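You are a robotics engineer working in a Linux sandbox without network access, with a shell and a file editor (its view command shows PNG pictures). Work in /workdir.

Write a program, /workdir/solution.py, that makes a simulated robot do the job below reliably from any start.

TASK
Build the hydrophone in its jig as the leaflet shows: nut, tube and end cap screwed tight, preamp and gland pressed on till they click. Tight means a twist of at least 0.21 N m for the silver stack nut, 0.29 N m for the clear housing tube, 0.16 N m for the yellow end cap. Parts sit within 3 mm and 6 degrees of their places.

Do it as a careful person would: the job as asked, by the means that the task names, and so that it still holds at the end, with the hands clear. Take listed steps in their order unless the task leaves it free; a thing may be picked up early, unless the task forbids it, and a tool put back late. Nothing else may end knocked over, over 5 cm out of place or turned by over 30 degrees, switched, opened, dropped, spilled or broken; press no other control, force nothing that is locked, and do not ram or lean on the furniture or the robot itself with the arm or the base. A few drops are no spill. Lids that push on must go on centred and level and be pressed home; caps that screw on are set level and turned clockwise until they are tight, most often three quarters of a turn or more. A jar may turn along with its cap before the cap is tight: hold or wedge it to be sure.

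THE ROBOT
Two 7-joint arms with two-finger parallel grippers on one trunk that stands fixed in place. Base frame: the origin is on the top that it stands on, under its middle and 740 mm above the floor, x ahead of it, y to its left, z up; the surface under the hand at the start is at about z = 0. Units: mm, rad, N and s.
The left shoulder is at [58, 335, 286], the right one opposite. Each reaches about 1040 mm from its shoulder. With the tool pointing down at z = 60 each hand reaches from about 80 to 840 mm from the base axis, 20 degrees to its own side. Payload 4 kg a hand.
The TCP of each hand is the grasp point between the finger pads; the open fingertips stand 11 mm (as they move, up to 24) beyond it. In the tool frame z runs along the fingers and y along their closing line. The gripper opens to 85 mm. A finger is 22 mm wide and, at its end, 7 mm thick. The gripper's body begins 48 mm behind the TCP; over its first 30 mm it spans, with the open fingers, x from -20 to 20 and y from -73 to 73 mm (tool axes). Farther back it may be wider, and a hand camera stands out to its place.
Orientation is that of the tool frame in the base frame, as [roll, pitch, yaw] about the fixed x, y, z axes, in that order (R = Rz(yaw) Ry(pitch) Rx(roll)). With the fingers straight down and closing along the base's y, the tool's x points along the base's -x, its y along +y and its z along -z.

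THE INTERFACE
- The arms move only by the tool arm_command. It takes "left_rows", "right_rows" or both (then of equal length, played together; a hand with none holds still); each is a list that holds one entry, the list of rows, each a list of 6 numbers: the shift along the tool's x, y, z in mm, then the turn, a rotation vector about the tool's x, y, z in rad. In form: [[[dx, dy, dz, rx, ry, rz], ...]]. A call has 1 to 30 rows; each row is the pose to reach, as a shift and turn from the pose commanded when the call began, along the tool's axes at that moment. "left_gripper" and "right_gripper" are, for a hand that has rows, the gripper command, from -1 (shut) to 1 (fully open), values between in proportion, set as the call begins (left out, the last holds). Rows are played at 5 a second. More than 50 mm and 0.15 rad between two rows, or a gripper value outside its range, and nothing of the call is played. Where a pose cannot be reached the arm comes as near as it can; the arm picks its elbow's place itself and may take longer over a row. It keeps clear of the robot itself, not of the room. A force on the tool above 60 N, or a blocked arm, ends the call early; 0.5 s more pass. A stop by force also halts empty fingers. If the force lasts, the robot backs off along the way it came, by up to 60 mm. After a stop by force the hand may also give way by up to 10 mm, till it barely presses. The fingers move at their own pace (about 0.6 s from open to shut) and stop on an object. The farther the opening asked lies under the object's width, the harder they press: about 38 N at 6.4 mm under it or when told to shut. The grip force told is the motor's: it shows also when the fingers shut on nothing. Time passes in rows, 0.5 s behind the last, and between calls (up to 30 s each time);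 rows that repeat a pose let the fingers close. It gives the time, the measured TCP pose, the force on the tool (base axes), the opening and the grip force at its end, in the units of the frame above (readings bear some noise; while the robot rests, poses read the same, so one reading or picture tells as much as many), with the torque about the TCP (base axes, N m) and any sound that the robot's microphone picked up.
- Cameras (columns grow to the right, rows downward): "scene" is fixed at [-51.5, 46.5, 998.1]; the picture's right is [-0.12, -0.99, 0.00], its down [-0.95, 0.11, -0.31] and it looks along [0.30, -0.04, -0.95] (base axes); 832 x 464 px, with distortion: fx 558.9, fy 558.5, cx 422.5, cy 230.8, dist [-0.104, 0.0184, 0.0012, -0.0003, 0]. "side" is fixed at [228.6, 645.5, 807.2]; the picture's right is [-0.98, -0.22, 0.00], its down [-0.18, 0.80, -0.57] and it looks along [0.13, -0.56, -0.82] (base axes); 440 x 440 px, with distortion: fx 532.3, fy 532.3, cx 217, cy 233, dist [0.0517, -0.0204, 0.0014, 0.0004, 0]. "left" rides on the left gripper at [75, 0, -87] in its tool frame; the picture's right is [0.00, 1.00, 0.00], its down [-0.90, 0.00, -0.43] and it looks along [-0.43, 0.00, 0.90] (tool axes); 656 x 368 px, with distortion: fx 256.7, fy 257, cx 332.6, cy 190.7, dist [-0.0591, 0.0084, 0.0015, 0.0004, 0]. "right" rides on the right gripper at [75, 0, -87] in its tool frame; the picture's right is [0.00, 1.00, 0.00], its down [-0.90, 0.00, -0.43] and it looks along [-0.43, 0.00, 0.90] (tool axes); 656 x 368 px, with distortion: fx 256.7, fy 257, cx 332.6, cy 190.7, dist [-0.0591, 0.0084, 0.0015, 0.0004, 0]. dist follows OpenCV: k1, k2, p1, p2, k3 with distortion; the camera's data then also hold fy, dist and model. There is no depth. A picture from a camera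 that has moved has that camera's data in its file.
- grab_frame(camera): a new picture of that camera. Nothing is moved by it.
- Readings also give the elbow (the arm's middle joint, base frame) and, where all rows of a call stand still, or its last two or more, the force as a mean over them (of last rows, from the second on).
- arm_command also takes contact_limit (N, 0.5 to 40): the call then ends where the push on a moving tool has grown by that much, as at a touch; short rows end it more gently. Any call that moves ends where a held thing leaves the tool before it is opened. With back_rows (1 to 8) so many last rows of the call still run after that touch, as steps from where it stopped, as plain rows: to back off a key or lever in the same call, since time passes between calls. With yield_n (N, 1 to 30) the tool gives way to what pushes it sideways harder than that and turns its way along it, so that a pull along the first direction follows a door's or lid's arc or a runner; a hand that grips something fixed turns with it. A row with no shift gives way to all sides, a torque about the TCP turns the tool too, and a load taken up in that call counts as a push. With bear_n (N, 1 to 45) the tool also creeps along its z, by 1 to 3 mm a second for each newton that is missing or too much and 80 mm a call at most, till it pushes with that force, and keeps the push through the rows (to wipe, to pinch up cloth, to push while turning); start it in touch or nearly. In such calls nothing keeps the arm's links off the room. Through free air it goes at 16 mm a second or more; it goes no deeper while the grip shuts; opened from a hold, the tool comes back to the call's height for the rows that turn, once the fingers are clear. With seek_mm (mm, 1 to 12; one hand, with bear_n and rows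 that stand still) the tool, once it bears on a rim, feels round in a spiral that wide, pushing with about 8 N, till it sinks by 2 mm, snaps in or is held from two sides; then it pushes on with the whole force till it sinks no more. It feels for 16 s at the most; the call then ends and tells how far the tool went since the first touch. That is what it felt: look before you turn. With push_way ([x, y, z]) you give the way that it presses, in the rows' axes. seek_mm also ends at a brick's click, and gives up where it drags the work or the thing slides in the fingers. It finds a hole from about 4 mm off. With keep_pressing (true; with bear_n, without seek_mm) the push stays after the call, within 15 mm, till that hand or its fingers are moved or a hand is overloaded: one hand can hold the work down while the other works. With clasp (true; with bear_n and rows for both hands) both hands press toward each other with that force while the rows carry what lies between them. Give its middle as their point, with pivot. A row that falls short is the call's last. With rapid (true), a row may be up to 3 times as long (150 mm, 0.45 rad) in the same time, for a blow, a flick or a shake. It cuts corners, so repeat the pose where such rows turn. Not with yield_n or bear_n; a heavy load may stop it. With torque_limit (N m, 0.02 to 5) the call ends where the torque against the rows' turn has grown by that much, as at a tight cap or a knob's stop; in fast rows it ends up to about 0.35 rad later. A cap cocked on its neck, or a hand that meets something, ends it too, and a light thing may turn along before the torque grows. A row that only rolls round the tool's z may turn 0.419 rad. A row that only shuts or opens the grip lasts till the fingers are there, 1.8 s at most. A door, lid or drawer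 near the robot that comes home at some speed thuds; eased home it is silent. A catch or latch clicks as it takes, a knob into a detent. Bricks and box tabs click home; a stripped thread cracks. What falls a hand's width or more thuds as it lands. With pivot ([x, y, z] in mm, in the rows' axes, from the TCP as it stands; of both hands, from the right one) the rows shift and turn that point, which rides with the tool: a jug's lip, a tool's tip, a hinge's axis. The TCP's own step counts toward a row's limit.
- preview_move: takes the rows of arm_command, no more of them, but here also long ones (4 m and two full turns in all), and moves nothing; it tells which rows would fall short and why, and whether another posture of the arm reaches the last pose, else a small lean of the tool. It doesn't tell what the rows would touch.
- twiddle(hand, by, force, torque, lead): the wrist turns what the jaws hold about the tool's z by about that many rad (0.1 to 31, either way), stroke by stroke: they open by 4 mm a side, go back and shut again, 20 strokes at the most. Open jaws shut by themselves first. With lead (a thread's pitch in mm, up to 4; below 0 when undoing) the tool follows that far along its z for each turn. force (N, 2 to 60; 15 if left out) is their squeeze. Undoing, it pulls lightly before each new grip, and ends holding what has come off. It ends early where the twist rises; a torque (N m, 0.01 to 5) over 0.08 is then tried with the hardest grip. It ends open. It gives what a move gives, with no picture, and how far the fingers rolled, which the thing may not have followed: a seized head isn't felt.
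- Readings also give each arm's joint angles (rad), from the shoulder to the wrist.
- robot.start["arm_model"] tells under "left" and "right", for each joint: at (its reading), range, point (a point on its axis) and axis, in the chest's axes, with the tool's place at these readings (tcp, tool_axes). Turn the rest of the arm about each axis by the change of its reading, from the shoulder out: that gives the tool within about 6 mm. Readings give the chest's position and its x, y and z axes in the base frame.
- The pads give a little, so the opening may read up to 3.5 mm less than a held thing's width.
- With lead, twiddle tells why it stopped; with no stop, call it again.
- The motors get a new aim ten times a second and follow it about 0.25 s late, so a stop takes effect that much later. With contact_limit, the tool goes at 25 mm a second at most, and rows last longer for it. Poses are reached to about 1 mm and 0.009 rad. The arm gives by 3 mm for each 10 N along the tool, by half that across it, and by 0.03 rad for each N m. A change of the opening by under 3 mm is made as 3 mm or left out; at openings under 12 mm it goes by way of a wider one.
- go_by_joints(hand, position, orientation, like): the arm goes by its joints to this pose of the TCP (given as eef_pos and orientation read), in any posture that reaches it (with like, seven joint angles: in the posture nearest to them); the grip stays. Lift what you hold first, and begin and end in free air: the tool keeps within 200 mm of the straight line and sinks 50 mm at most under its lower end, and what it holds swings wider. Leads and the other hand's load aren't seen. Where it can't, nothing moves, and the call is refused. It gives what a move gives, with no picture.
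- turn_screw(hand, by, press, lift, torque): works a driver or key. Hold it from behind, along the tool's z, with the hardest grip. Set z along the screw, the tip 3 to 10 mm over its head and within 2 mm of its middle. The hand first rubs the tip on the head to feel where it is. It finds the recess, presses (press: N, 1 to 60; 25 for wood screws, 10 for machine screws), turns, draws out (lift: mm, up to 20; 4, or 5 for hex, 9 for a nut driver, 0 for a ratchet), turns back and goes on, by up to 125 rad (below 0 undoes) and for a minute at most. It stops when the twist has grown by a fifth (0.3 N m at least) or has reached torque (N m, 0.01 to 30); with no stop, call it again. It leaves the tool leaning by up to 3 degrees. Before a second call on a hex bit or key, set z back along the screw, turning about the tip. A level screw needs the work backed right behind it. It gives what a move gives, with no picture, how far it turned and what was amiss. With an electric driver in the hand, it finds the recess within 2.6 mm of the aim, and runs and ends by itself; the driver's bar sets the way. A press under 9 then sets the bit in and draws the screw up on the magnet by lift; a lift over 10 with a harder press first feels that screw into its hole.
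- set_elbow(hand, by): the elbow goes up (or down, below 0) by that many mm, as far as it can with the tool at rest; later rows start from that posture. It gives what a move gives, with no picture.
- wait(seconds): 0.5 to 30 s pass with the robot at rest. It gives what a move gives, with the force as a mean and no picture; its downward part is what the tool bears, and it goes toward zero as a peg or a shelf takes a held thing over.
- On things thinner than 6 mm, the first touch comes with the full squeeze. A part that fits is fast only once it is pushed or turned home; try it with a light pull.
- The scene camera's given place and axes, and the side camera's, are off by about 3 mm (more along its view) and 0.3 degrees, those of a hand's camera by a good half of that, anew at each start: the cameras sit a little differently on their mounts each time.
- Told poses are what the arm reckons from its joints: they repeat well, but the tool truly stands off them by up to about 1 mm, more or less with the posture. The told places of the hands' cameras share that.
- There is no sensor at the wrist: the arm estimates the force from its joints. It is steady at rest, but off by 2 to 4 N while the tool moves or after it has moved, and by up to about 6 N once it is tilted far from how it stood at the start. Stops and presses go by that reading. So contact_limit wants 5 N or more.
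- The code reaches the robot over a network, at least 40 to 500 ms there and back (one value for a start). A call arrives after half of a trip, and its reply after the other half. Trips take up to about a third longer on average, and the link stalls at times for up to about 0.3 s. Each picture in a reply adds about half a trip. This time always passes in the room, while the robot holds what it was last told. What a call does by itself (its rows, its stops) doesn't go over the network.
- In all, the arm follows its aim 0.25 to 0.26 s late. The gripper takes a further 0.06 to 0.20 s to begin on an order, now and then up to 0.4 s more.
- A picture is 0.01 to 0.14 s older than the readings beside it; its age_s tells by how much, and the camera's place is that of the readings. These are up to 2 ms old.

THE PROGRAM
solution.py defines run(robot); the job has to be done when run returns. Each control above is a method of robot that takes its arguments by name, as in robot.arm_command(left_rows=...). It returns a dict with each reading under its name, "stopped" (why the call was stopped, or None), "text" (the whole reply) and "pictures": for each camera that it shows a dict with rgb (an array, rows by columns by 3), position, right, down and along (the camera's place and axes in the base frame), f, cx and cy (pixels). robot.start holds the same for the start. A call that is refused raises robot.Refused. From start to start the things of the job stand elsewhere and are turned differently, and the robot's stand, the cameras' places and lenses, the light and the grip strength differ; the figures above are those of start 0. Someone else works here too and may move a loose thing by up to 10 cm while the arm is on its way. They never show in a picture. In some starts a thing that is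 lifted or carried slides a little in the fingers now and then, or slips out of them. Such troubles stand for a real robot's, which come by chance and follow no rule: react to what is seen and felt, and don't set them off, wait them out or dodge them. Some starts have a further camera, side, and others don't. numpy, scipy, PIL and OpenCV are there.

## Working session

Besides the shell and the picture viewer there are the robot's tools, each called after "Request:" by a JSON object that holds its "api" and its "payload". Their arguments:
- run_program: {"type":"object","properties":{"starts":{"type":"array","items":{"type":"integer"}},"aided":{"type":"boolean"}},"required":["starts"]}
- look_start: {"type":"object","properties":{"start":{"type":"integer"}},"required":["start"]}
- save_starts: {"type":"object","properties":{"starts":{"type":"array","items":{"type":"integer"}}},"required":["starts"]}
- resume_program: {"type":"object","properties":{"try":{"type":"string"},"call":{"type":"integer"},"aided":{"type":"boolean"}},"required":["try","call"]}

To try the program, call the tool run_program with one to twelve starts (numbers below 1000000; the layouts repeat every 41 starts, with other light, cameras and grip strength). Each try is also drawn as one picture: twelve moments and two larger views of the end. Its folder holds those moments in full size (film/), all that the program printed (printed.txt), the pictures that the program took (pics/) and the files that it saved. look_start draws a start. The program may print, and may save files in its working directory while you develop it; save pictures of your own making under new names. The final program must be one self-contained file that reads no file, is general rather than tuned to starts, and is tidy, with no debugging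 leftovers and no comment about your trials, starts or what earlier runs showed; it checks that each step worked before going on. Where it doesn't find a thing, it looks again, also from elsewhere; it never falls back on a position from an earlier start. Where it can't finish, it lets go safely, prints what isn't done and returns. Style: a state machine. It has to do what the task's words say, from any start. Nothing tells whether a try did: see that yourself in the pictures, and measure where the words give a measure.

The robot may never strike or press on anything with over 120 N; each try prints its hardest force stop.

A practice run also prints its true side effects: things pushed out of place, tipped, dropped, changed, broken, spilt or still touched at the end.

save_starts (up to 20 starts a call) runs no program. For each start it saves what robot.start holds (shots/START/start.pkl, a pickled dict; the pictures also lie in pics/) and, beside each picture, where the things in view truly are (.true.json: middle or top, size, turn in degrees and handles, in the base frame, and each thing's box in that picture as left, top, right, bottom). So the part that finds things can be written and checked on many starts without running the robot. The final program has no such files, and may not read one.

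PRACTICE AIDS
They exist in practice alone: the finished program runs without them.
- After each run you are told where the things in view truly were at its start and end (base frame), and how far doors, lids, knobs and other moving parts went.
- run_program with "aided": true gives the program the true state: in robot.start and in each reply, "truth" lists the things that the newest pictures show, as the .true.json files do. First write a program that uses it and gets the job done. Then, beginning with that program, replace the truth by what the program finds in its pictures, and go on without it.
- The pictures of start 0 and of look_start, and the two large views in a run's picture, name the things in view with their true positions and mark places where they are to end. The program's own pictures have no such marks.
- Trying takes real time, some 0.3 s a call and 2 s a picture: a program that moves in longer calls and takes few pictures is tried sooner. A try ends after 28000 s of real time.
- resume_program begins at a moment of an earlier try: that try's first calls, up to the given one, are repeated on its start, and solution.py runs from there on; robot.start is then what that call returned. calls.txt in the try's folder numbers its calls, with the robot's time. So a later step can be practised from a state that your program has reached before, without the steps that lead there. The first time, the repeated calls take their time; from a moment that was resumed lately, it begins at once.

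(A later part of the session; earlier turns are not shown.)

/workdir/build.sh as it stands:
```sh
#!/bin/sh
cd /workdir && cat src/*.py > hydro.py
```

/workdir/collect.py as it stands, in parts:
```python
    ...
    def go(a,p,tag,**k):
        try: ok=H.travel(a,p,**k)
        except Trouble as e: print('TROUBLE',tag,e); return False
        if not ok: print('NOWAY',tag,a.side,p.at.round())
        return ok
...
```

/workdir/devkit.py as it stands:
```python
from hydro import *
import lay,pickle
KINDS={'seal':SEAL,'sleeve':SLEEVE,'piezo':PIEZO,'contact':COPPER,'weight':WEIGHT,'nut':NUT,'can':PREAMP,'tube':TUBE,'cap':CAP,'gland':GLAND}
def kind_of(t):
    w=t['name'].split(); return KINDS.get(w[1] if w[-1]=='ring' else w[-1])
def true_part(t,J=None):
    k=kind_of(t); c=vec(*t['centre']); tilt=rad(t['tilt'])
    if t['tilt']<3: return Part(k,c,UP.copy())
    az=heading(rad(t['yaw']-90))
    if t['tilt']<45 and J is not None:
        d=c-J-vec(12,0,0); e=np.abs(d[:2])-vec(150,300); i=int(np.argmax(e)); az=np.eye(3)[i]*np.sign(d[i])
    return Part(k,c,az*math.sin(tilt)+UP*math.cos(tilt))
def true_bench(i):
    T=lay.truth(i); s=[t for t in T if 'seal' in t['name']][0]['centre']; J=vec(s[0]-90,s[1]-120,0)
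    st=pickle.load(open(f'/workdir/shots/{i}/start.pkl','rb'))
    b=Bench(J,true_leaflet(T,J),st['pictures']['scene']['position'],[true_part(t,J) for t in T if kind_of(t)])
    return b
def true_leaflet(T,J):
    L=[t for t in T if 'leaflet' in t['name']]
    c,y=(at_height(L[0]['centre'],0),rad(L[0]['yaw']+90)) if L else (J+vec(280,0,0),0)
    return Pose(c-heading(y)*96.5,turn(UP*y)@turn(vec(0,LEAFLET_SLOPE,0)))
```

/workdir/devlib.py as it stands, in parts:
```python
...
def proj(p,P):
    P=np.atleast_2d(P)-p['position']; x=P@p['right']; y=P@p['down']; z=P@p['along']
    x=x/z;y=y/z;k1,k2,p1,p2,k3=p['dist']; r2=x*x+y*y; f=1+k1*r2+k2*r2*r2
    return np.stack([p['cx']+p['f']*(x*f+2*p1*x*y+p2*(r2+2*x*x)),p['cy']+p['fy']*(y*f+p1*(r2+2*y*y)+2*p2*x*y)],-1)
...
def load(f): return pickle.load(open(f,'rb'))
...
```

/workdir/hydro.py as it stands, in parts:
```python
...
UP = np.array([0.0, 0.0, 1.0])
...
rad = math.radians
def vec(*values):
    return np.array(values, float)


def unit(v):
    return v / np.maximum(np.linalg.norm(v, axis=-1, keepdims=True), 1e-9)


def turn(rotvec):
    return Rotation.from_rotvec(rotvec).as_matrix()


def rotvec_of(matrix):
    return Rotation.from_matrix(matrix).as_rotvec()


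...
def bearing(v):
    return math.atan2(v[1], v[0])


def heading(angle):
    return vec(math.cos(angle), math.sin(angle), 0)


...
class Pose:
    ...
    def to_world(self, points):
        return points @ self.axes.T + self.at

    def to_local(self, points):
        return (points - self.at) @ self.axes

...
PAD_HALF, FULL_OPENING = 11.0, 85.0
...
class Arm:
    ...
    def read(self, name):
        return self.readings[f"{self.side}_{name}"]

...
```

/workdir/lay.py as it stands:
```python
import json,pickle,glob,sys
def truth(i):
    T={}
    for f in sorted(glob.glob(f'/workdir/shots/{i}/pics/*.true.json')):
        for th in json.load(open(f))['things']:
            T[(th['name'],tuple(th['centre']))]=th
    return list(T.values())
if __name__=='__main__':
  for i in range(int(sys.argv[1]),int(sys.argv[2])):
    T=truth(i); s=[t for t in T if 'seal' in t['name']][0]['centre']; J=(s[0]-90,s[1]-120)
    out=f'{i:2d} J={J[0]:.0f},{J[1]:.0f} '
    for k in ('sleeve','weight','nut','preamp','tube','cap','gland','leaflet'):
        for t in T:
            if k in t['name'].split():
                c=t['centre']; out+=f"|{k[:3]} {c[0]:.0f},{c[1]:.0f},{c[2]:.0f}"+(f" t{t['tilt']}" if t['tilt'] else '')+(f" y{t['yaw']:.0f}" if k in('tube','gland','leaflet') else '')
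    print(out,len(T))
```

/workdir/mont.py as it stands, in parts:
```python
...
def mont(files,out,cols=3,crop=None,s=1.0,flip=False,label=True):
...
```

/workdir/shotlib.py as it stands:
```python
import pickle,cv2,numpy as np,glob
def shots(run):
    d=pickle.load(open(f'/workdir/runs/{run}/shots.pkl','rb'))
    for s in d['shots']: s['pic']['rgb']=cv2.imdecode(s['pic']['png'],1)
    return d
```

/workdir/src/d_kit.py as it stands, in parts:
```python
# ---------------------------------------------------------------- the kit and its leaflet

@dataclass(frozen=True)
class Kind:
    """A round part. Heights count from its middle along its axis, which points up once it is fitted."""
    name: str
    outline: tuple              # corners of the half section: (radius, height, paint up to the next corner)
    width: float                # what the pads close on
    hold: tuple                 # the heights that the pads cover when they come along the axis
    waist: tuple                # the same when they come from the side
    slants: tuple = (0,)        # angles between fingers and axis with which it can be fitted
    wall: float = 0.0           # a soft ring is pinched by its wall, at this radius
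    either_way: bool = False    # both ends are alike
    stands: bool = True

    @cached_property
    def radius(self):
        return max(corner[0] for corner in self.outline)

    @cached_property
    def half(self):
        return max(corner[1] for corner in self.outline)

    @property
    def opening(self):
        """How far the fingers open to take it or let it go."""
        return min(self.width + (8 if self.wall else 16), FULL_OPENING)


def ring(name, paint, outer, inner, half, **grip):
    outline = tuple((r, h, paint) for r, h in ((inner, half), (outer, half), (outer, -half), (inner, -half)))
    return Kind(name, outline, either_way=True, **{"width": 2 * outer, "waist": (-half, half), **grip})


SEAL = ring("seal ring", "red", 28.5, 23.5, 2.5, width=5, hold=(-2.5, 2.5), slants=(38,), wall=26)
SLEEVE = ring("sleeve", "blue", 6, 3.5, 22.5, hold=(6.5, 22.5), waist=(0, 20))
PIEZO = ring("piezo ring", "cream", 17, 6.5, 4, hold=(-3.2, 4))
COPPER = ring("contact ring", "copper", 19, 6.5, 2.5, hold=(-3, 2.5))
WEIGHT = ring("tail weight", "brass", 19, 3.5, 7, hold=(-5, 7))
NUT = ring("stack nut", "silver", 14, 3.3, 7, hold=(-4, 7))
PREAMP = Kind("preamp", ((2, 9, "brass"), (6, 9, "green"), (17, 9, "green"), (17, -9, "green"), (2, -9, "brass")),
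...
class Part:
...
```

```bash
cd /workdir; python - <<'E'
import pickle
for st in (44,):
    d=pickle.load(open(f'/workdir/runs/025_start{st}/shots.pkl','rb')); last={}
    for s in d['shots']:
        for t in s['truth']:
            if 'ring' in t['name'] or 'leaf' in t['name']: continue
            v=(tuple(t['centre']),t['yaw'],t['tilt'])
            if t['name'] in last and last[t['name']][0]!=v: print(st,s['tag'],s['cam'],s['rd']['t'],t['name'],last[t['name']],v)
            last[t['name']]=(v,s['tag'],s['rd']['t'])
    for s in d['shots'][:18]: print(s['tag'],s['rd']['t'],s['rd']['left_eef_pos'],s['rd']['left_orientation'],s['rd']['left_contact_force'])
E
```

```text
44 look piezo ring left 54.2 silver stack nut (((184.0, -254.0, 16.0), 86.0, 0), 'cal5', 51.7) ((184.0, -254.0, 16.0), 85.0, 0)
44 look piezo ring left 54.2 clear housing tube (((373.0, 290.0, 32.0), 62.0, 97), 'cal5', 51.7) ((400.0, 358.0, 27.0), 142.0, 91)
44 look piezo ring left 54.2 black cable gland (((424.0, -185.0, 19.0), 56.0, 90), 'cal5', 51.7) ((421.0, -183.0, 19.0), 141.0, 90)
44 hover piezo ring left 55.8 clear housing tube (((400.0, 358.0, 27.0), 142.0, 91), 'look piezo ring', 54.2) ((403.0, 397.0, 27.0), 141.0, 91)
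44 hover piezo ring left 55.8 black cable gland (((421.0, -183.0, 19.0), 141.0, 90), 'look piezo ring', 54.2) ((417.0, -180.0, 19.0), 141.0, 90)
scene 23.9 [349.8, 419.6, 290.1] [3.14, -0.003, 1.566] [-0.6, 0.5, -0.3]
park 23.9 [349.8, 419.6, 290.1] [3.14, -0.003, 1.566] [-0.6, 0.5, -0.3]
park 23.9 [349.8, 419.6, 290.1] [3.14, -0.003, 1.566] [-0.6, 0.5, -0.3]
cal0 29.4 [291.6, -113.9, 151.0] [-3.14, 0.004, 1.37] [0.0, 0.1, 0.3]
cal1 30.9 [306.2, -39.4, 176.9] [3.141, 0.009, 1.37] [0.6, 0.1, -0.6]
cal2 37.2 [306.2, -40.2, 176.2] [-3.142, 0.0, -0.197] [-0.9, 0.8, -0.6]
cal3 41.2 [305.9, -40.1, 175.9] [-3.138, 0.0, -1.771] [0.6, 0.3, 0.0]
cal4 47.5 [305.8, -40.3, 175.7] [3.14, -0.002, 2.941] [0.6, 0.7, -0.2]
cal5 51.7 [320.5, 33.4, 150.3] [-3.141, -0.002, -1.77] [-0.3, 0.7, 1.5]
look piezo ring 54.2 [329.0, 202.6, 94.3] [3.138, 0.0, -1.829] [-0.4, -0.2, 0.6]
hover piezo ring 55.8 [309.7, 129.4, 102.1] [3.14, 0.005, -1.827] [2.1, 2.4, 0.7]
look sleeve 58.2 [168.1, 242.0, 136.2] [-3.136, 0.419, -1.567] [0.3, -0.7, -0.4]
hover sleeve 60.2 [167.6, 157.2, 107.7] [-3.14, 0.422, -1.569] [-0.4, 1.2, 0.1]
look seal ring 66.3 [341.9, 26.9, 93.2] [-3.14, 0.0, 0.784] [1.5, 0.4, 0.2]
hover seal ring 69.0 [418.2, 139.9, 107.6] [3.139, 0.662, 0.782] [0.8, 1.2, -0.2]
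look housing tube 73.5 [306.9, 325.9, 104.5] [3.135, 0.004, -0.483] [0.9, 0.4, 1.4]
hover housing tube 75.9 [388.4, 282.1, 97.4] [-3.138, 0.002, -0.491] [0.7, 0.3, 1.5]
cal0 85.2 [349.9, 420.4, 289.3] [3.14, 0.002, 1.569] [0.7, 0.8, -1.0]
```

View /workdir/runs/025_start44/film.png

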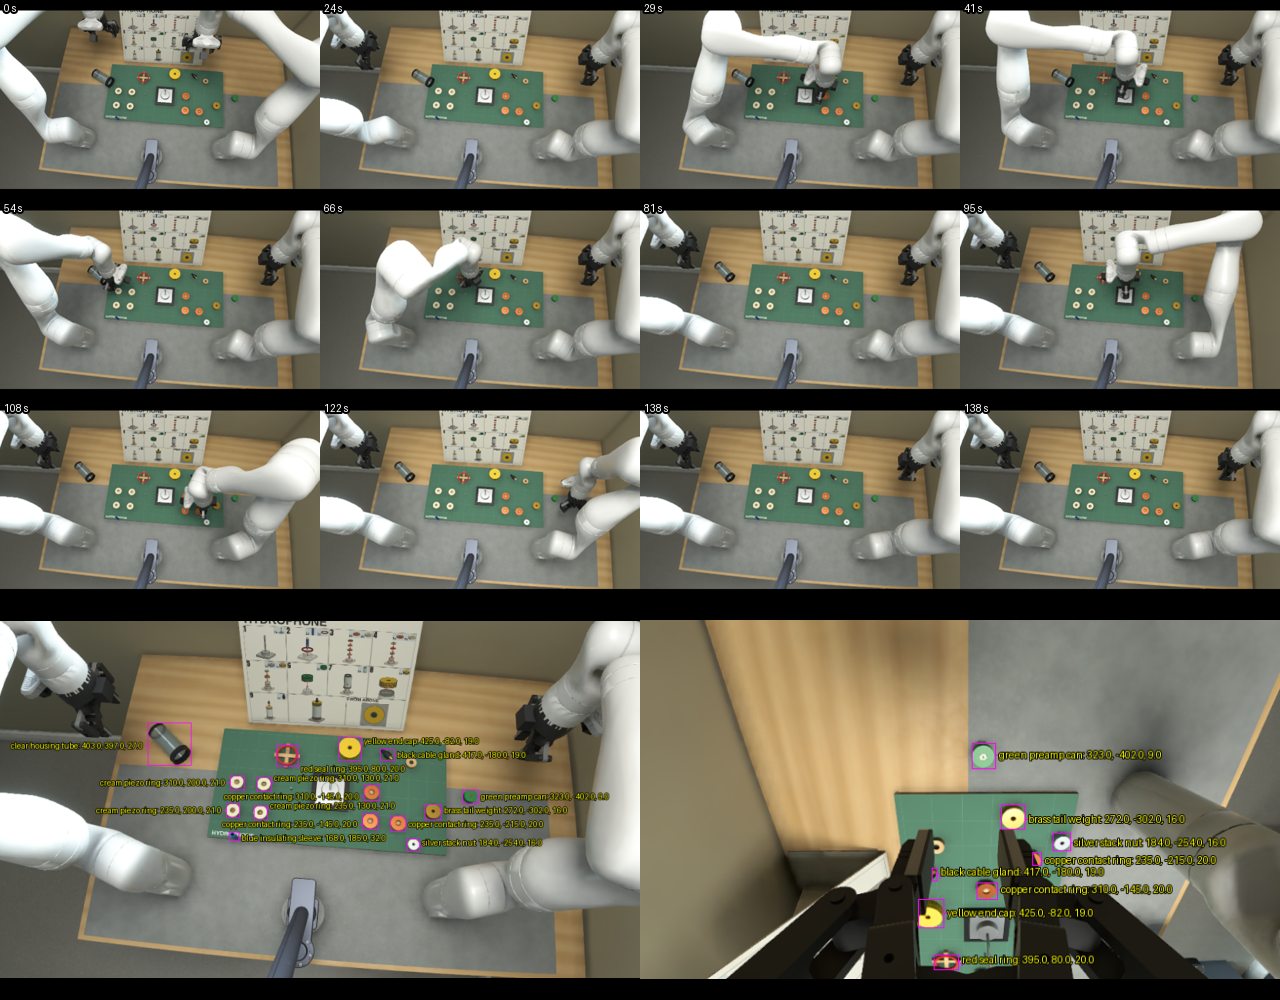

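```bash
cd /workdir
cat >> shotlib.py <<'E'
RUNS=[f'024_start{i}' for i in (0,7,13,17)]+[f'025_start{i}' for i in (42,43,44,45,46,47,49,50,51,52,53,54)]
E
python - <<'E'
from shotlib import *; from devkit import *; from devlib import proj; from mont import mont
ims=[]
for run in RUNS:
    d=shots(run); J=d['J']; out={}
    for s in d['shots']:
        p=s['pic']; g=np.stack(np.meshgrid(np.arange(-130,155,10.),np.arange(-290,290,10.),[9.]),-1).reshape(-1,3)+J
        ok=(g-p['position'])@p['along']>10; q=proj(p,g[ok]); h,w=p['rgb'].shape[:2]
        q=q[(q>0).all(1)&(q[:,0]<w-1)&(q[:,1]<h-1)].astype(int); c=p['rgb'][q[:,1],q[:,0]].astype(float)
        c=c[c[:,1]>c[:,0]*1.15]
        if len(c)>30: out.setdefault(s['cam'],[]).append(np.median(c,0))
    print(run[9:],*[f"{k[0]} {np.median(v,0).round().astype(int)} G{int(np.min(v,0)[1])}-{int(np.max(v,0)[1])} sd{np.std(np.log(np.array(v)[:,[0,2]]/np.array(v)[:,1:2]),0).round(2)}" for k,v in out.items()])
    ims.append(d['shots'][0]['pic']['rgb'][:,:,::-1])
mont(ims,'v/a.png',cols=4,s=0.45)
E
```

```text
0 s [ 84 138 122] G137-138 sd[0. 0.] l [ 77 116  94] G98-137 sd[0.01 0.01] r [ 85 126 103] G71-151 sd[0.01 0.01]
7 s [ 63 100  87] G100-100 sd[0. 0.] l [ 78 116  99] G104-139 sd[0.01 0.  ] r [ 83 126 104] G99-143 sd[0.01 0.01]
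13 s [57 82 68] G82-82 sd[0. 0.] l [ 79 116  97] G103-136 sd[0.01 0.02] r [ 80 118 100] G73-142 sd[0.01 0.02]
17 s [ 71 108  92] G107-108 sd[0. 0.] l [ 85 130 115] G107-146 sd[0.01 0.01] r [ 80 118 100] G70-136 sd[0.01 0.01]
42 s [ 73 110  95] G110-110 sd[0. 0.] l [ 80 117  98] G102-134 sd[0.01 0.01] r [ 71 109  95] G70-139 sd[0.03 0.02]
43 s [ 78 118 101] G118-118 sd[0. 0.] l [ 88 136 118] G118-167 sd[0.01 0.01] r [ 92 140 118] G123-178 sd[0.01 0.01]
44 s [ 82 118  94] G117-118 sd[0. 0.] l [ 88 131 121] G113-155 sd[0.01 0.01] r [ 95 143 114] G72-184 sd[0.01 0.01]
45 s [ 82 122 110] G121-122 sd[0. 0.] l [ 75 123 116] G110-141 sd[0.01 0.01] r [ 84 128 116] G80-145 sd[0.01 0.01]
46 s [ 79 116 100] G115-116 sd[0. 0.] l [ 88 126 106] G111-135 sd[0.01 0.  ] r [ 89 128 107] G99-146 sd[0.01 0.  ]
47 s [ 84 126 106] G125-126 sd[0. 0.] l [ 80 118  98] G101-128 sd[0.01 0.01] r [ 84 129 114] G97-162 sd[0.01 0.01]
49 s [55 84 73] G84-84 sd[0. 0.] l [ 69 104  94] G91-139 sd[0.01 0.01] r [ 78 118 103] G63-151 sd[0.06 0.05]
50 s [ 77 115 102] G115-115 sd[0. 0.] l [ 97 145 126] G117-160 sd[0.01 0.01] r [ 95 140 128] G83-161 sd[0.01 0.01]
51 s [ 84 116  98] G116-117 sd[0. 0.] l [ 91 138 121] G115-147 sd[0.02 0.01] r [ 84 126 105] G103-154 sd[0.01 0.01]
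52 s [ 69 112  97] G112-112 sd[0. 0.] l [ 73 112  90] G95-124 sd[0.02 0.03] r [ 70 107  90] G93-131 sd[0.01 0.02]
53 s [ 76 108  87] G106-109 sd[0.01 0.  ] l [ 71 102  85] G87-119 sd[0.01 0.01] r [ 89 131 111] G102-143 sd[0.01 0.01]
54 s [66 95 79] G95-95 sd[0. 0.] l [ 74 111  98] G87-170 sd[0.02 0.02] r [65 98 80] G61-119 sd[0.01 0.02]
```

View /workdir/v/a.png

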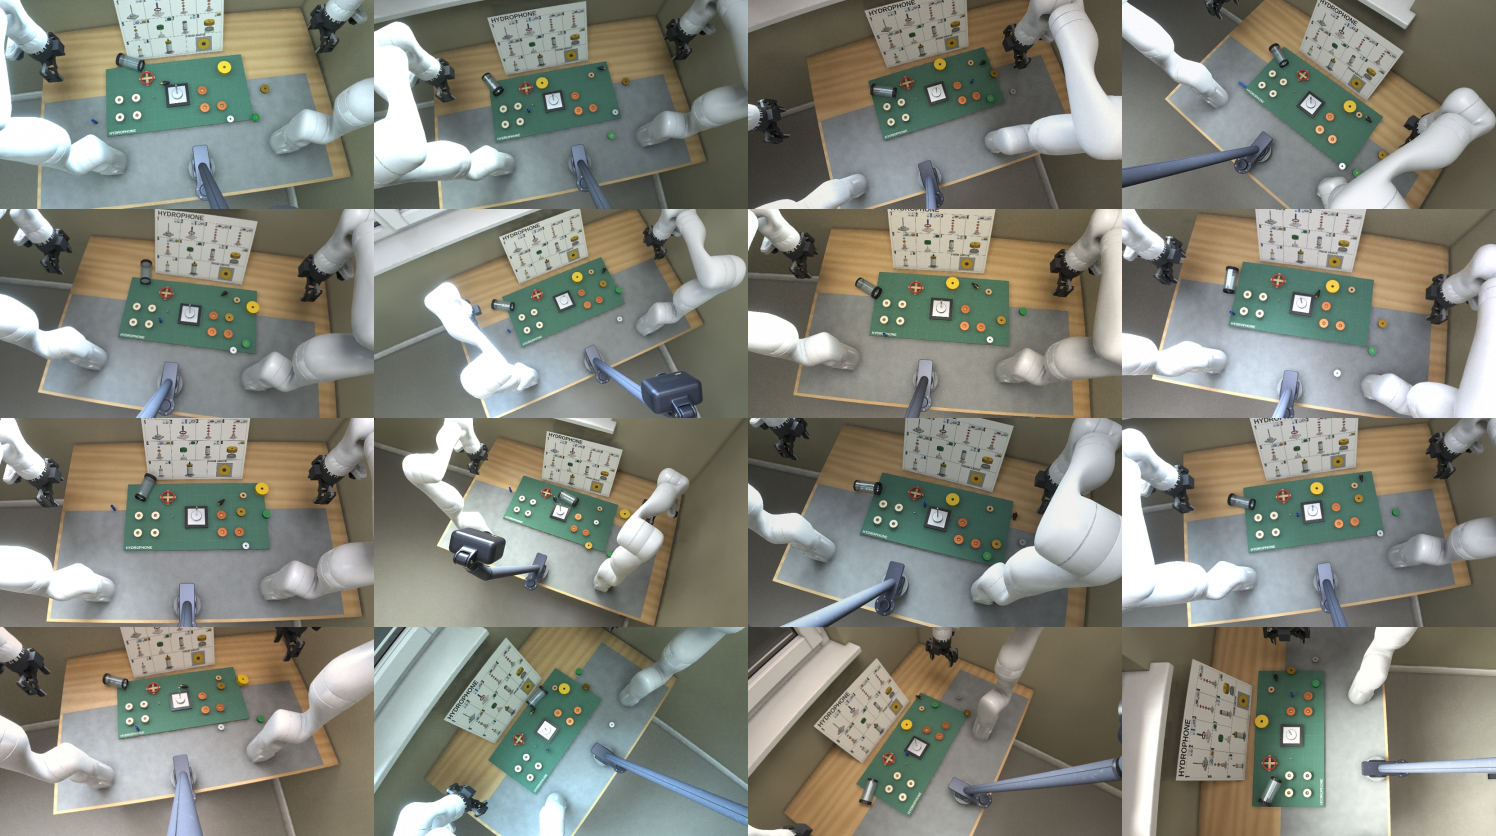

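```bash
cd /workdir; python - <<'E'
p='src/d_kit.py'; s=open(p).read()
a=s.index('# ---------------------------------------------------------------- the kit and its leaflet'); b=s.index('@dataclass(frozen=True)\nclass Step:')
new='''# ---------------------------------------------------------------- the kit and its leaflet

@dataclass(frozen=True)
class Band:
    """A slice of a round thing, between two heights and two radii; a cone loses `taper` on its way up."""
    paint: str
    low: float
    high: float
    inner: float
    outer: float
    taper: float = 0.0

    def corners(self):
        return [(self.inner, self.low), (self.outer, self.low), (self.outer - self.taper, self.high),
                (self.inner, self.high)]

    def lifted(self, rise):
        return replace(self, low=self.low + rise, high=self.high + rise)


@dataclass(frozen=True)
class Kind:
    """A round part. Heights count from its middle along its axis, which points up once it is fitted."""
    name: str
    bands: tuple                # what is seen of it; it is spotted by the first band's paint
    width: float                # what the pads close on
    hold: tuple                 # the heights that the pads cover when they come along the axis
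    waist: tuple                # the same when they come from the side
    slants: tuple = (0,)        # angles between fingers and axis with which it can be fitted
    wall: float = 0.0           # a soft ring is pinched by its wall, at this radius
    either_way: bool = False    # both ends are alike
    stands: bool = True

    @cached_property
    def radius(self):
        return max(band.outer for band in self.bands)

    @cached_property
    def half(self):
        return max(-band.low for band in self.bands)

    @property
    def opening(self):
        """How far the fingers open to take it or let it go."""
        return min(self.width + (8 if self.wall else 16), FULL_OPENING)


def ring(name, paint, inner, outer, half, **grip):
    return Kind(name, (Band(paint, -half, half, inner, outer),), either_way=True,
                **{"width": 2 * outer, "waist": (-half, half), **grip})


SEAL = ring("seal ring", "red", 23.5, 28.5, 2.5, width=5, hold=(-2.5, 2.5), slants=(38,), wall=26)
SLEEVE = ring("sleeve", "blue", 3.5, 6, 22.5, hold=(6.5, 22.5), waist=(0, 20))
PIEZO = ring("piezo ring", "cream", 6.5, 17, 4, hold=(-3.2, 4))
COPPER = ring("contact ring", "copper", 6.5, 19, 2.5, hold=(-3, 2.5))
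WEIGHT = ring("tail weight", "brass", 3.5, 19, 7, hold=(-5, 7))
NUT = ring("stack nut", "silver", 3.3, 14, 7, hold=(-4, 7))
PREAMP = Kind("preamp", (Band("green", -9, 7, 2, 17), Band("brass", 7, 9, 2, 5)), width=34, hold=(-6, 7), waist=(-9, 7))
TUBE = Kind("housing tube", (Band("black", -56, -44, 22.5, 28), Band("black", 44, 56, 23.5, 26.5)),
            width=53, hold=(26, 56), waist=(6, 28))
CAP = Kind("end cap", (Band("yellow", 2, 10, 5.5, 29), Band("yellow", -10, 2, 26.5, 29)),
           width=58, hold=(-6, 10), waist=(-10, 10))
GLAND = Kind("cable gland", (Band("black", -10.5, 3.5, 0, 9), Band("black", 3.5, 19.5, 0, 6.5, 2.8),
                             Band("brass", -19.5, -10.5, 0, 5)),
             width=18.5, hold=(-8.5, 3.5), waist=(-8.5, 13.5), slants=(0, 90), stands=False)


'''
open(p,'w').write(s[:a]+new+s[b:])
E
cat > src/f_sight.py <<'E'
# ---------------------------------------------------------------- pictures, and shapes in them

BOARD_COLOUR = vec(80, 120, 103)
PAINTS = {}


def hoop(radius, height, spacing):
    """Points round a circle, and the directions out from its middle."""
    angles = np.linspace(0, 2 * math.pi, max(10, round(2 * math.pi * radius / spacing)), endpoint=False)
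    outward = np.column_stack([np.cos(angles), np.sin(angles), 0 * angles])
    return radius * outward + UP * height, outward


def stroke(start, end, spacing):
    """Points along a line, and its direction at each."""
    count = math.ceil(np.linalg.norm(end - start) / spacing)
    return start + (np.arange(count)[:, None] + 0.5) / count * (end - start), np.tile(unit(end - start), (count, 1))


def joined(pairs):
    return [np.concatenate(column) for column in zip(*pairs)]


class Shape:
    """What a camera sees of a round thing, or of a flat one with corners, in the thing's own frame."""
    CELL = 0.25

    def __init__(self, bands=(), corners=()):
        self.bands = bands
        section = np.array([c for band in bands for c in band.corners()] + [(np.hypot(*c[:2]), c[2]) for c in corners])
        self.size = math.hypot(2 * section[:, 0].max(), np.ptp(section[:, 1]))
        self.spacing = math.sqrt(self.size) / 2.4
        circles = [hoop(r, h, self.spacing) for r, h in sorted({c for b in bands for c in b.corners()}) if r]
        self.creases = joined([(points, np.cross(UP, outward)) for points, outward in circles]
                              + [stroke(a, b, self.spacing) for a, b in zip(corners, corners[1:] + corners[:1])])
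        self.origin = vec(-1, section[:, 1].min() - 1)
        solid = np.zeros(((section.max(0) - self.origin) / self.CELL + 5).astype(int)[::-1], np.uint8)
        for band in bands:
            cv2.fillPoly(solid, [np.round((band.corners() - self.origin) / self.CELL).astype(int)], 1)
        self.solid = cv2.erode(solid, np.ones((3, 3), np.uint8)).astype(bool)

    @cached_property
    def skin(self):
        """Points on the faces, with their normals and paints."""
        patches = []
        for band in self.bands:
            for share in (0.3, 0.7):
                for height, outer, normal in ((band.low, band.outer, -UP), (band.high, band.outer - band.taper, UP)):
                    points, outward = hoop(band.inner + share * (outer - band.inner), height, 2 * self.spacing)
                    patches.append((points, 0 * outward + normal, [band.paint] * len(points)))
                points, outward = hoop(band.outer - share * band.taper, band.low + share * (band.high - band.low),
                                       2 * self.spacing * min(1, 12 / (band.high - band.low)))
                patches.append((points, outward, [band.paint] * len(points)))
        return joined(patches)

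    def exposed(self, points, eye):
        """Which of the points the thing itself does not hide."""
        steps = np.r_[0.7, 1.5, np.arange(2.5, self.size if self.bands else 0, 1.8)]
        probes = points[:, None] + unit(eye - points)[:, None] * steps[:, None]
        cells = (np.stack([np.hypot(probes[..., 0], probes[..., 1]), probes[..., 2]], -1) - self.origin) / self.CELL
        column, row = (np.clip(cells[..., i] + 0.5, 0, self.solid.shape[1 - i] - 1).astype(int) for i in (0, 1))
        return ~self.solid[row, column].any(1)

    def edges(self, eye):
        """Points on the creases and flanks that show from the eye, and the edge's direction at each."""
        lines = [self.creases]
        for band in self.bands:
            share = (eye[2] - band.low) / (band.high - band.low)
            cosine = (band.outer - share * band.taper) / max(np.hypot(*eye[:2]), 1e-3)
            for side in (1, -1) if abs(cosine) < 1 else ():
                outward = heading(bearing(eye) + side * math.acos(cosine))
                lines.append(stroke(*(r * outward + UP * h for r, h in band.corners()[1:3]), self.spacing))
        points, directions = joined(lines)
        shown = self.exposed(points, eye) & (np.abs((unit(eye - points) * directions).sum(1)) < 0.93)
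        return points[shown], directions[shown]

    def faces(self, eye):
        """Points on the faces that show from the eye, and their paints."""
        points, normals, paints = self.skin
        shown = (unit(eye - points) * normals).sum(1) > 0.35
        shown[shown] = self.exposed(points[shown], eye)
        return points[shown], paints[shown]


@cache
def shape_of(kind):
    return Shape(kind.bands)


class View:
    """A picture, with the pose of its camera and with the places where something hides the bench."""

    def __init__(self, picture, camera, white):
        self.camera = camera
        self.focal = vec(picture["f"], picture.get("fy", picture["f"]))
        self.middle = vec(picture["cx"], picture["cy"])
        self.lens = vec(*picture.get("dist", [0] * 5))
        self.rgb = cv2.GaussianBlur((picture["rgb"] * white).astype(np.float32), (0, 0), 0.5)
        self.clear = np.zeros(self.rgb.shape[:2], np.float32)
        self.clear[3:-3, 3:-3] = 1
        self.layers = {}

    def project(self, points):
        local = self.camera.to_local(points)
        flat = local[..., :2] / np.maximum(local[..., 2:], 1)
        square = (flat ** 2).sum(-1, keepdims=True)
        k1, k2, p1, p2, k3 = self.lens
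        held = np.minimum(square, 2.6)
        skew = 2 * flat * (flat @ vec(p2, p1))[..., None] + square * vec(p2, p1)
        return (flat * (1 + held * (k1 + held * (k2 + held * k3))) + skew * (square < 2.6)) * self.focal + self.middle

    def point_at(self, pixel, z):
        """Where the pixel's ray comes to that height."""
        flat = cv2.undistortPoints((pixel - self.middle).reshape(1, 1, 2) / self.focal, np.eye(3), self.lens)
        ray = self.camera.axes @ np.r_[flat.ravel(), 1]
        return self.camera.at + ray * (z - self.camera.at[2]) / min(ray[2], -1e-3)

    def scale(self, point):
        """Pixels to the millimetre at that point."""
        return self.focal[0] / max(self.camera.to_local(point)[2], 1)

    @staticmethod
    def sample(layer, pixels):
        pixels = np.clip(pixels, -9, 9999).astype(np.float32)
        values = cv2.remap(layer, pixels.reshape(len(pixels), -1, 2), None, cv2.INTER_LINEAR)
        return values.reshape(pixels.shape[:-1] + layer.shape[2:])

    def shows(self, points):
        return self.sample(self.clear, self.project(points)) > 0.99

    def hide(self, points):
        """Marks what lies behind a convex body as hidden."""
        points = points[self.camera.to_local(points)[:, 2] > 5]
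        if len(points):
            corners = np.clip(self.project(points), -5000, 5000).astype(np.int32)
            cv2.fillConvexPoly(self.clear, cv2.convexHull(corners), 0)

    def paint(self, name):
        """How well each pixel matches that paint, from 0 to 1."""
        if name not in self.layers:
            self.layers[name] = PAINTS[name](self.rgb)
        return self.layers[name]

    def grain(self, coarseness):
        """The edges at that coarseness, as vectors at twice the angle of their normals, of length 1 if distinct."""
        if coarseness not in self.layers:
            soft = cv2.GaussianBlur(self.rgb, (0, 0), 0.6 * coarseness)
            gain = coarseness / 4 / (soft.mean(2, keepdims=True) + 30)
            gx, gy = (cv2.Sobel(soft, cv2.CV_32F, 1 - i, i) * gain for i in (0, 1))
            strength = cv2.dilate((gx ** 2 + gy ** 2).sum(2), np.ones((2 * coarseness + 1,) * 2, np.uint8))
            doubled = np.dstack([(gx ** 2 - gy ** 2).sum(2), 2 * (gx * gy).sum(2)])
            self.layers[coarseness] = doubled / (strength[..., None] + 0.008)
        return self.layers[coarseness]

    def outline(self, shape, pose):
        """The shape's edges in the picture: points in space, their pixels and their normals there."""
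        points, directions = shape.edges(pose.to_local(self.camera.at))
        points = pose.to_world(points)
        pixels = self.project(points)
        along = unit(self.project(points + 0.2 * directions @ pose.axes.T) - pixels)
        return points, pixels, along[:, ::-1] * vec(1, -1)

    def edge_offsets(self, pixels, normals, reach):
        """How far along each normal the nearest edge lies, and how distinct that edge is."""
        ticks = np.arange(-reach - 1, reach + 1.1, 0.5)
        probes = pixels[:, None] + ticks[:, None] * normals[:, None]
        along = (normals[:, ::-1] * vec(1, -1))[:, None]
        colours = sum(self.sample(self.rgb, probes + side * along) for side in (-0.8, 0, 0.8)) / 3
        slopes = np.linalg.norm(colours[:, 2:] - colours[:, :-2], axis=2)
        before, peak, after = slopes[:, :-2], slopes[:, 1:-1], slopes[:, 2:]
        merits = np.sqrt(peak) * ((peak >= before) & (peak > after)) * np.exp(-(ticks[2:-2] / reach) ** 2)
        best = (np.arange(len(pixels)), merits.argmax(1))
        nudge = 0.25 * (after - before)[best] / np.maximum((2 * peak - before - after)[best], 1e-3)
        contrast = peak[best] / (colours.mean((1, 2)) + 30)
        return ticks[2:-2][best[1]] + nudge, np.clip(contrast / 0.08 - 0.25, 0, 1) * (merits[best] > 0)


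def match(view, shape, pose, reach, coarseness=1):
    """Slides the shape over the picture; gives its best score and the pixel where its middle then lies."""
    ticks = np.arange(-round(reach / coarseness), round(reach / coarseness) + 1) * coarseness
    shifts = np.stack(np.meshgrid(ticks, ticks), -1).reshape(-1, 1, 2)
    _, pixels, normals = view.outline(shape, pose)
    doubled = np.column_stack([normals[:, 0] ** 2 - normals[:, 1] ** 2, 2 * normals.prod(1)])
    clear = view.sample(view.clear, pixels + shifts)
    scores = ((view.sample(view.grain(coarseness), pixels + shifts) * doubled).sum(2) * clear).sum(1)
    scores = scores.clip(0) / np.maximum(clear.sum(1), 0.75 * len(pixels))
    if shape.bands and PAINTS:
        points, paints = shape.faces(pose.to_local(view.camera.at))
        pixels = view.project(pose.to_world(points))
        for paint in set(paints):
            spots = pixels[paints == paint] + shifts
            clear = view.sample(view.clear, spots)
            share = ((view.sample(view.paint(paint), spots) * clear).sum(1) + 0.5) / (clear.sum(1) + 1)
            scores *= share ** math.sqrt(np.mean(paints == paint))
    best = scores.argmax()
    return scores[best], view.project(pose.at) + shifts[best, 0]


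def fit(views, shape, pose, spread, expected=None, frame=np.eye(3), reaches=(3, 2, 1.5, 1.5)):
    """Draws the shape onto the edges in the pictures. It is expected near a pose, within the spread:
    three shifts and three turns along the frame's axes."""
    expected = expected or pose
    for reach in reaches:
        slopes, offsets, weights = [np.zeros((0, 6))], [[]], [[]]
        for view in views:
            points, pixels, normals = view.outline(shape, pose)
            offset, distinct = view.edge_offsets(pixels, normals, reach)
            moves = np.concatenate([frame.T[:, None] + 0 * points, np.cross(frame.T[:, None], points - pose.at) / 50])
            slopes.append(((view.project(points + moves) - pixels) * normals).sum(2).T * vec(1, 1, 1, 50, 50, 50))
            offsets.append(offset)
            weights.append(distinct * view.shows(points) * 400 / len(points))
        slopes, offsets, weights = (np.concatenate(column) for column in (slopes, offsets, weights))
        drift = np.r_[(pose.at - expected.at) @ frame, rotvec_of(pose.axes @ expected.axes.T) @ frame]
        step = np.zeros(6)
        for tolerance in (reach / 2, reach / 3, reach / 4):
            trusted = slopes.T * weights / (1 + ((offsets - slopes @ step) / tolerance) ** 2) ** 2
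            step = np.linalg.solve(trusted @ slopes + np.diag(spread ** -2), trusted @ offsets - drift / spread ** 2)
        pose = Pose(pose.at + frame @ step[:3], turn(frame @ step[3:]) @ pose.axes)
    return pose


E
./build.sh
cat > vis.py <<'E'
from devkit import *; from shotlib import *; from mont import mont
def camera_of(p): return Pose(vec(*p['position']),np.column_stack([p['right'],p['down'],p['along']]))
def draw(view,items,crop=None,s=4,half=50):
    """items: (shape,pose). returns an enlarged BGR crop around crop (a 3D point)"""
    im=np.clip(view.rgb,0,255).astype(np.uint8)[:,:,::-1]
    if crop is None: x0=y0=0; im=cv2.resize(im,None,fx=s,fy=s,interpolation=cv2.INTER_CUBIC)
    else:
        x0,y0=np.round(view.project(crop)).astype(int)-half
        im=cv2.resize(cv2.getRectSubPix(np.ascontiguousarray(im),(2*half+1,2*half+1),(float(x0+half),float(y0+half))),None,fx=s,fy=s,interpolation=cv2.INTER_CUBIC)
    for sh,po in items:
        for q in view.outline(sh,po)[1]:
            if np.abs(q).max()<3000: cv2.circle(im,tuple(np.round(((q-(x0,y0)+.5)*s-.5)*4).astype(int)),4 if s>2 else 2,(255,0,255),-1,cv2.LINE_AA,2)
    return im
E
python - <<'E'
from vis import *
import time
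d=shots('024_start7'); ims=[]
for s in d['shots']:
    if s['tag'].split()[0] not in('look','hover'): continue
    v=View(s['pic'],camera_of(s['pic']),np.ones(3))
    ps=[true_part(t,d['J']) for t in s['truth'] if kind_of(t) and kind_of(t).name==s['tag'].split(' ',1)[1]]
    p=min(ps,key=lambda p:np.linalg.norm(v.project(p.at)-((333,68) if 'look' in s['tag'] else (333,180))))
    sh=shape_of(p.kind); t0=time.time()
    opts=[p] if p.tilt<0.8 else [Part(p.kind,p.at,turn(UP*rad(a))@p.axis) for a in range(0,360,4)]
    r=[(match(v,sh,o.pose,10),o) for o in opts]; (sc,px),o=max(r,key=lambda x:x[0][0]); t1=time.time()
    po=Pose(v.point_at(px,o.at[2]),o.pose.axes)
    f=fit([v],sh,po,vec(5,5,3,.05,.05,.05))
    print(s['tag'],round(sc,2),(po.at-p.at).round(1),(f.at-p.at).round(1),round(match(v,sh,f,0)[0],2),'ms',round((t1-t0)/len(opts)*1e3,1),round((time.time()-t1)*1e3))
    h=int(sh.size*v.scale(f.at)*0.55)+3
    ims.append(cv2.resize(draw(v,[(sh,f)],f.at,s=max(2,round(150/h)),half=h),(300,300)))
mont(ims,'v/a.png',cols=5)
E
```

```text
look piezo ring 0.83 [-1.7 -1.6  0. ] [-1.8 -1.5 -1.4] 0.8 ms 66.4 8
hover piezo ring 0.65 [-1.4 -2.4  0. ] [-1.4 -1.6 -2. ] 0.66 ms 54.0 9
look sleeve 0.74 [-2.1 -1.1  0. ] [-1.7  0.4 -7.7] 0.58 ms 46.1 8
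hover sleeve 0.58 [-1.4 -2.3  0. ] [-1.5 -1.2 -2.4] 0.65 ms 44.2 8
look seal ring 0.6 [-2.3 -0.7  0. ] [-2.3 -0.4 -2.7] 0.71 ms 74.1 23
hover seal ring 0.61 [-2.3 -1.2  0. ] [-2.6 -1.5 -1.8] 0.67 ms 42.3 11
look housing tube 0.18 [ 0.8 -1.3  0. ] [ 0.9 -1.9  0.3] 0.21 ms 10.5 20
hover housing tube 0.22 [ 1.8 -1.7  0. ] [ 1.8 -2.2  1.7] 0.23 ms 9.9 17
look contact ring 0.45 [-1.  -0.8  0. ] [-0.6 -1.4 -4.9] 0.54 ms 40.4 8
hover contact ring 0.64 [-1.4 -0.4  0. ] [-0.7 -1.7 -3.6] 0.7 ms 41.1 9
look tail weight 0.49 [ 0.2 -0.9  0. ] [ 0.  -1.8 -5. ] 0.67 ms 35.8 8
hover tail weight 0.6 [-1.5 -0.4  0. ] [-0.5 -2.6 -3.7] 0.71 ms 41.5 9
look stack nut 0.46 [-1.1 -1.2  0. ] [-1.2 -3.1 -4. ] 0.6 ms 39.9 8
hover stack nut 0.38 [-1.5 -0.   0. ] [-1.6 -3.7 -3.6] 0.44 ms 38.9 8
look preamp 0.56 [-2.1 -0.2  0. ] [-2.6 -1.3 -3. ] 0.7 ms 38.5 10
hover preamp 0.59 [-1.4  0.8  0. ] [-3.4 -2.5 -3.7] 0.7 ms 38.5 11
look end cap 0.58 [-1.2 -0.2  0. ] [-1.1 -0.2 -3. ] 0.63 ms 35.5 11
hover end cap 0.55 [-1.6  0.   0. ] [-1.9 -0.9 -2.8] 0.6 ms 38.1 12
look cable gland 0.37 [-1.9 -0.4  0. ] [-2.   0.1 -3.4] 0.47 ms 3.6 10
hover cable gland 0.35 [-1.1  1.   0. ] [-1.8  0.4 -2.3] 0.41 ms 4.2 10
```

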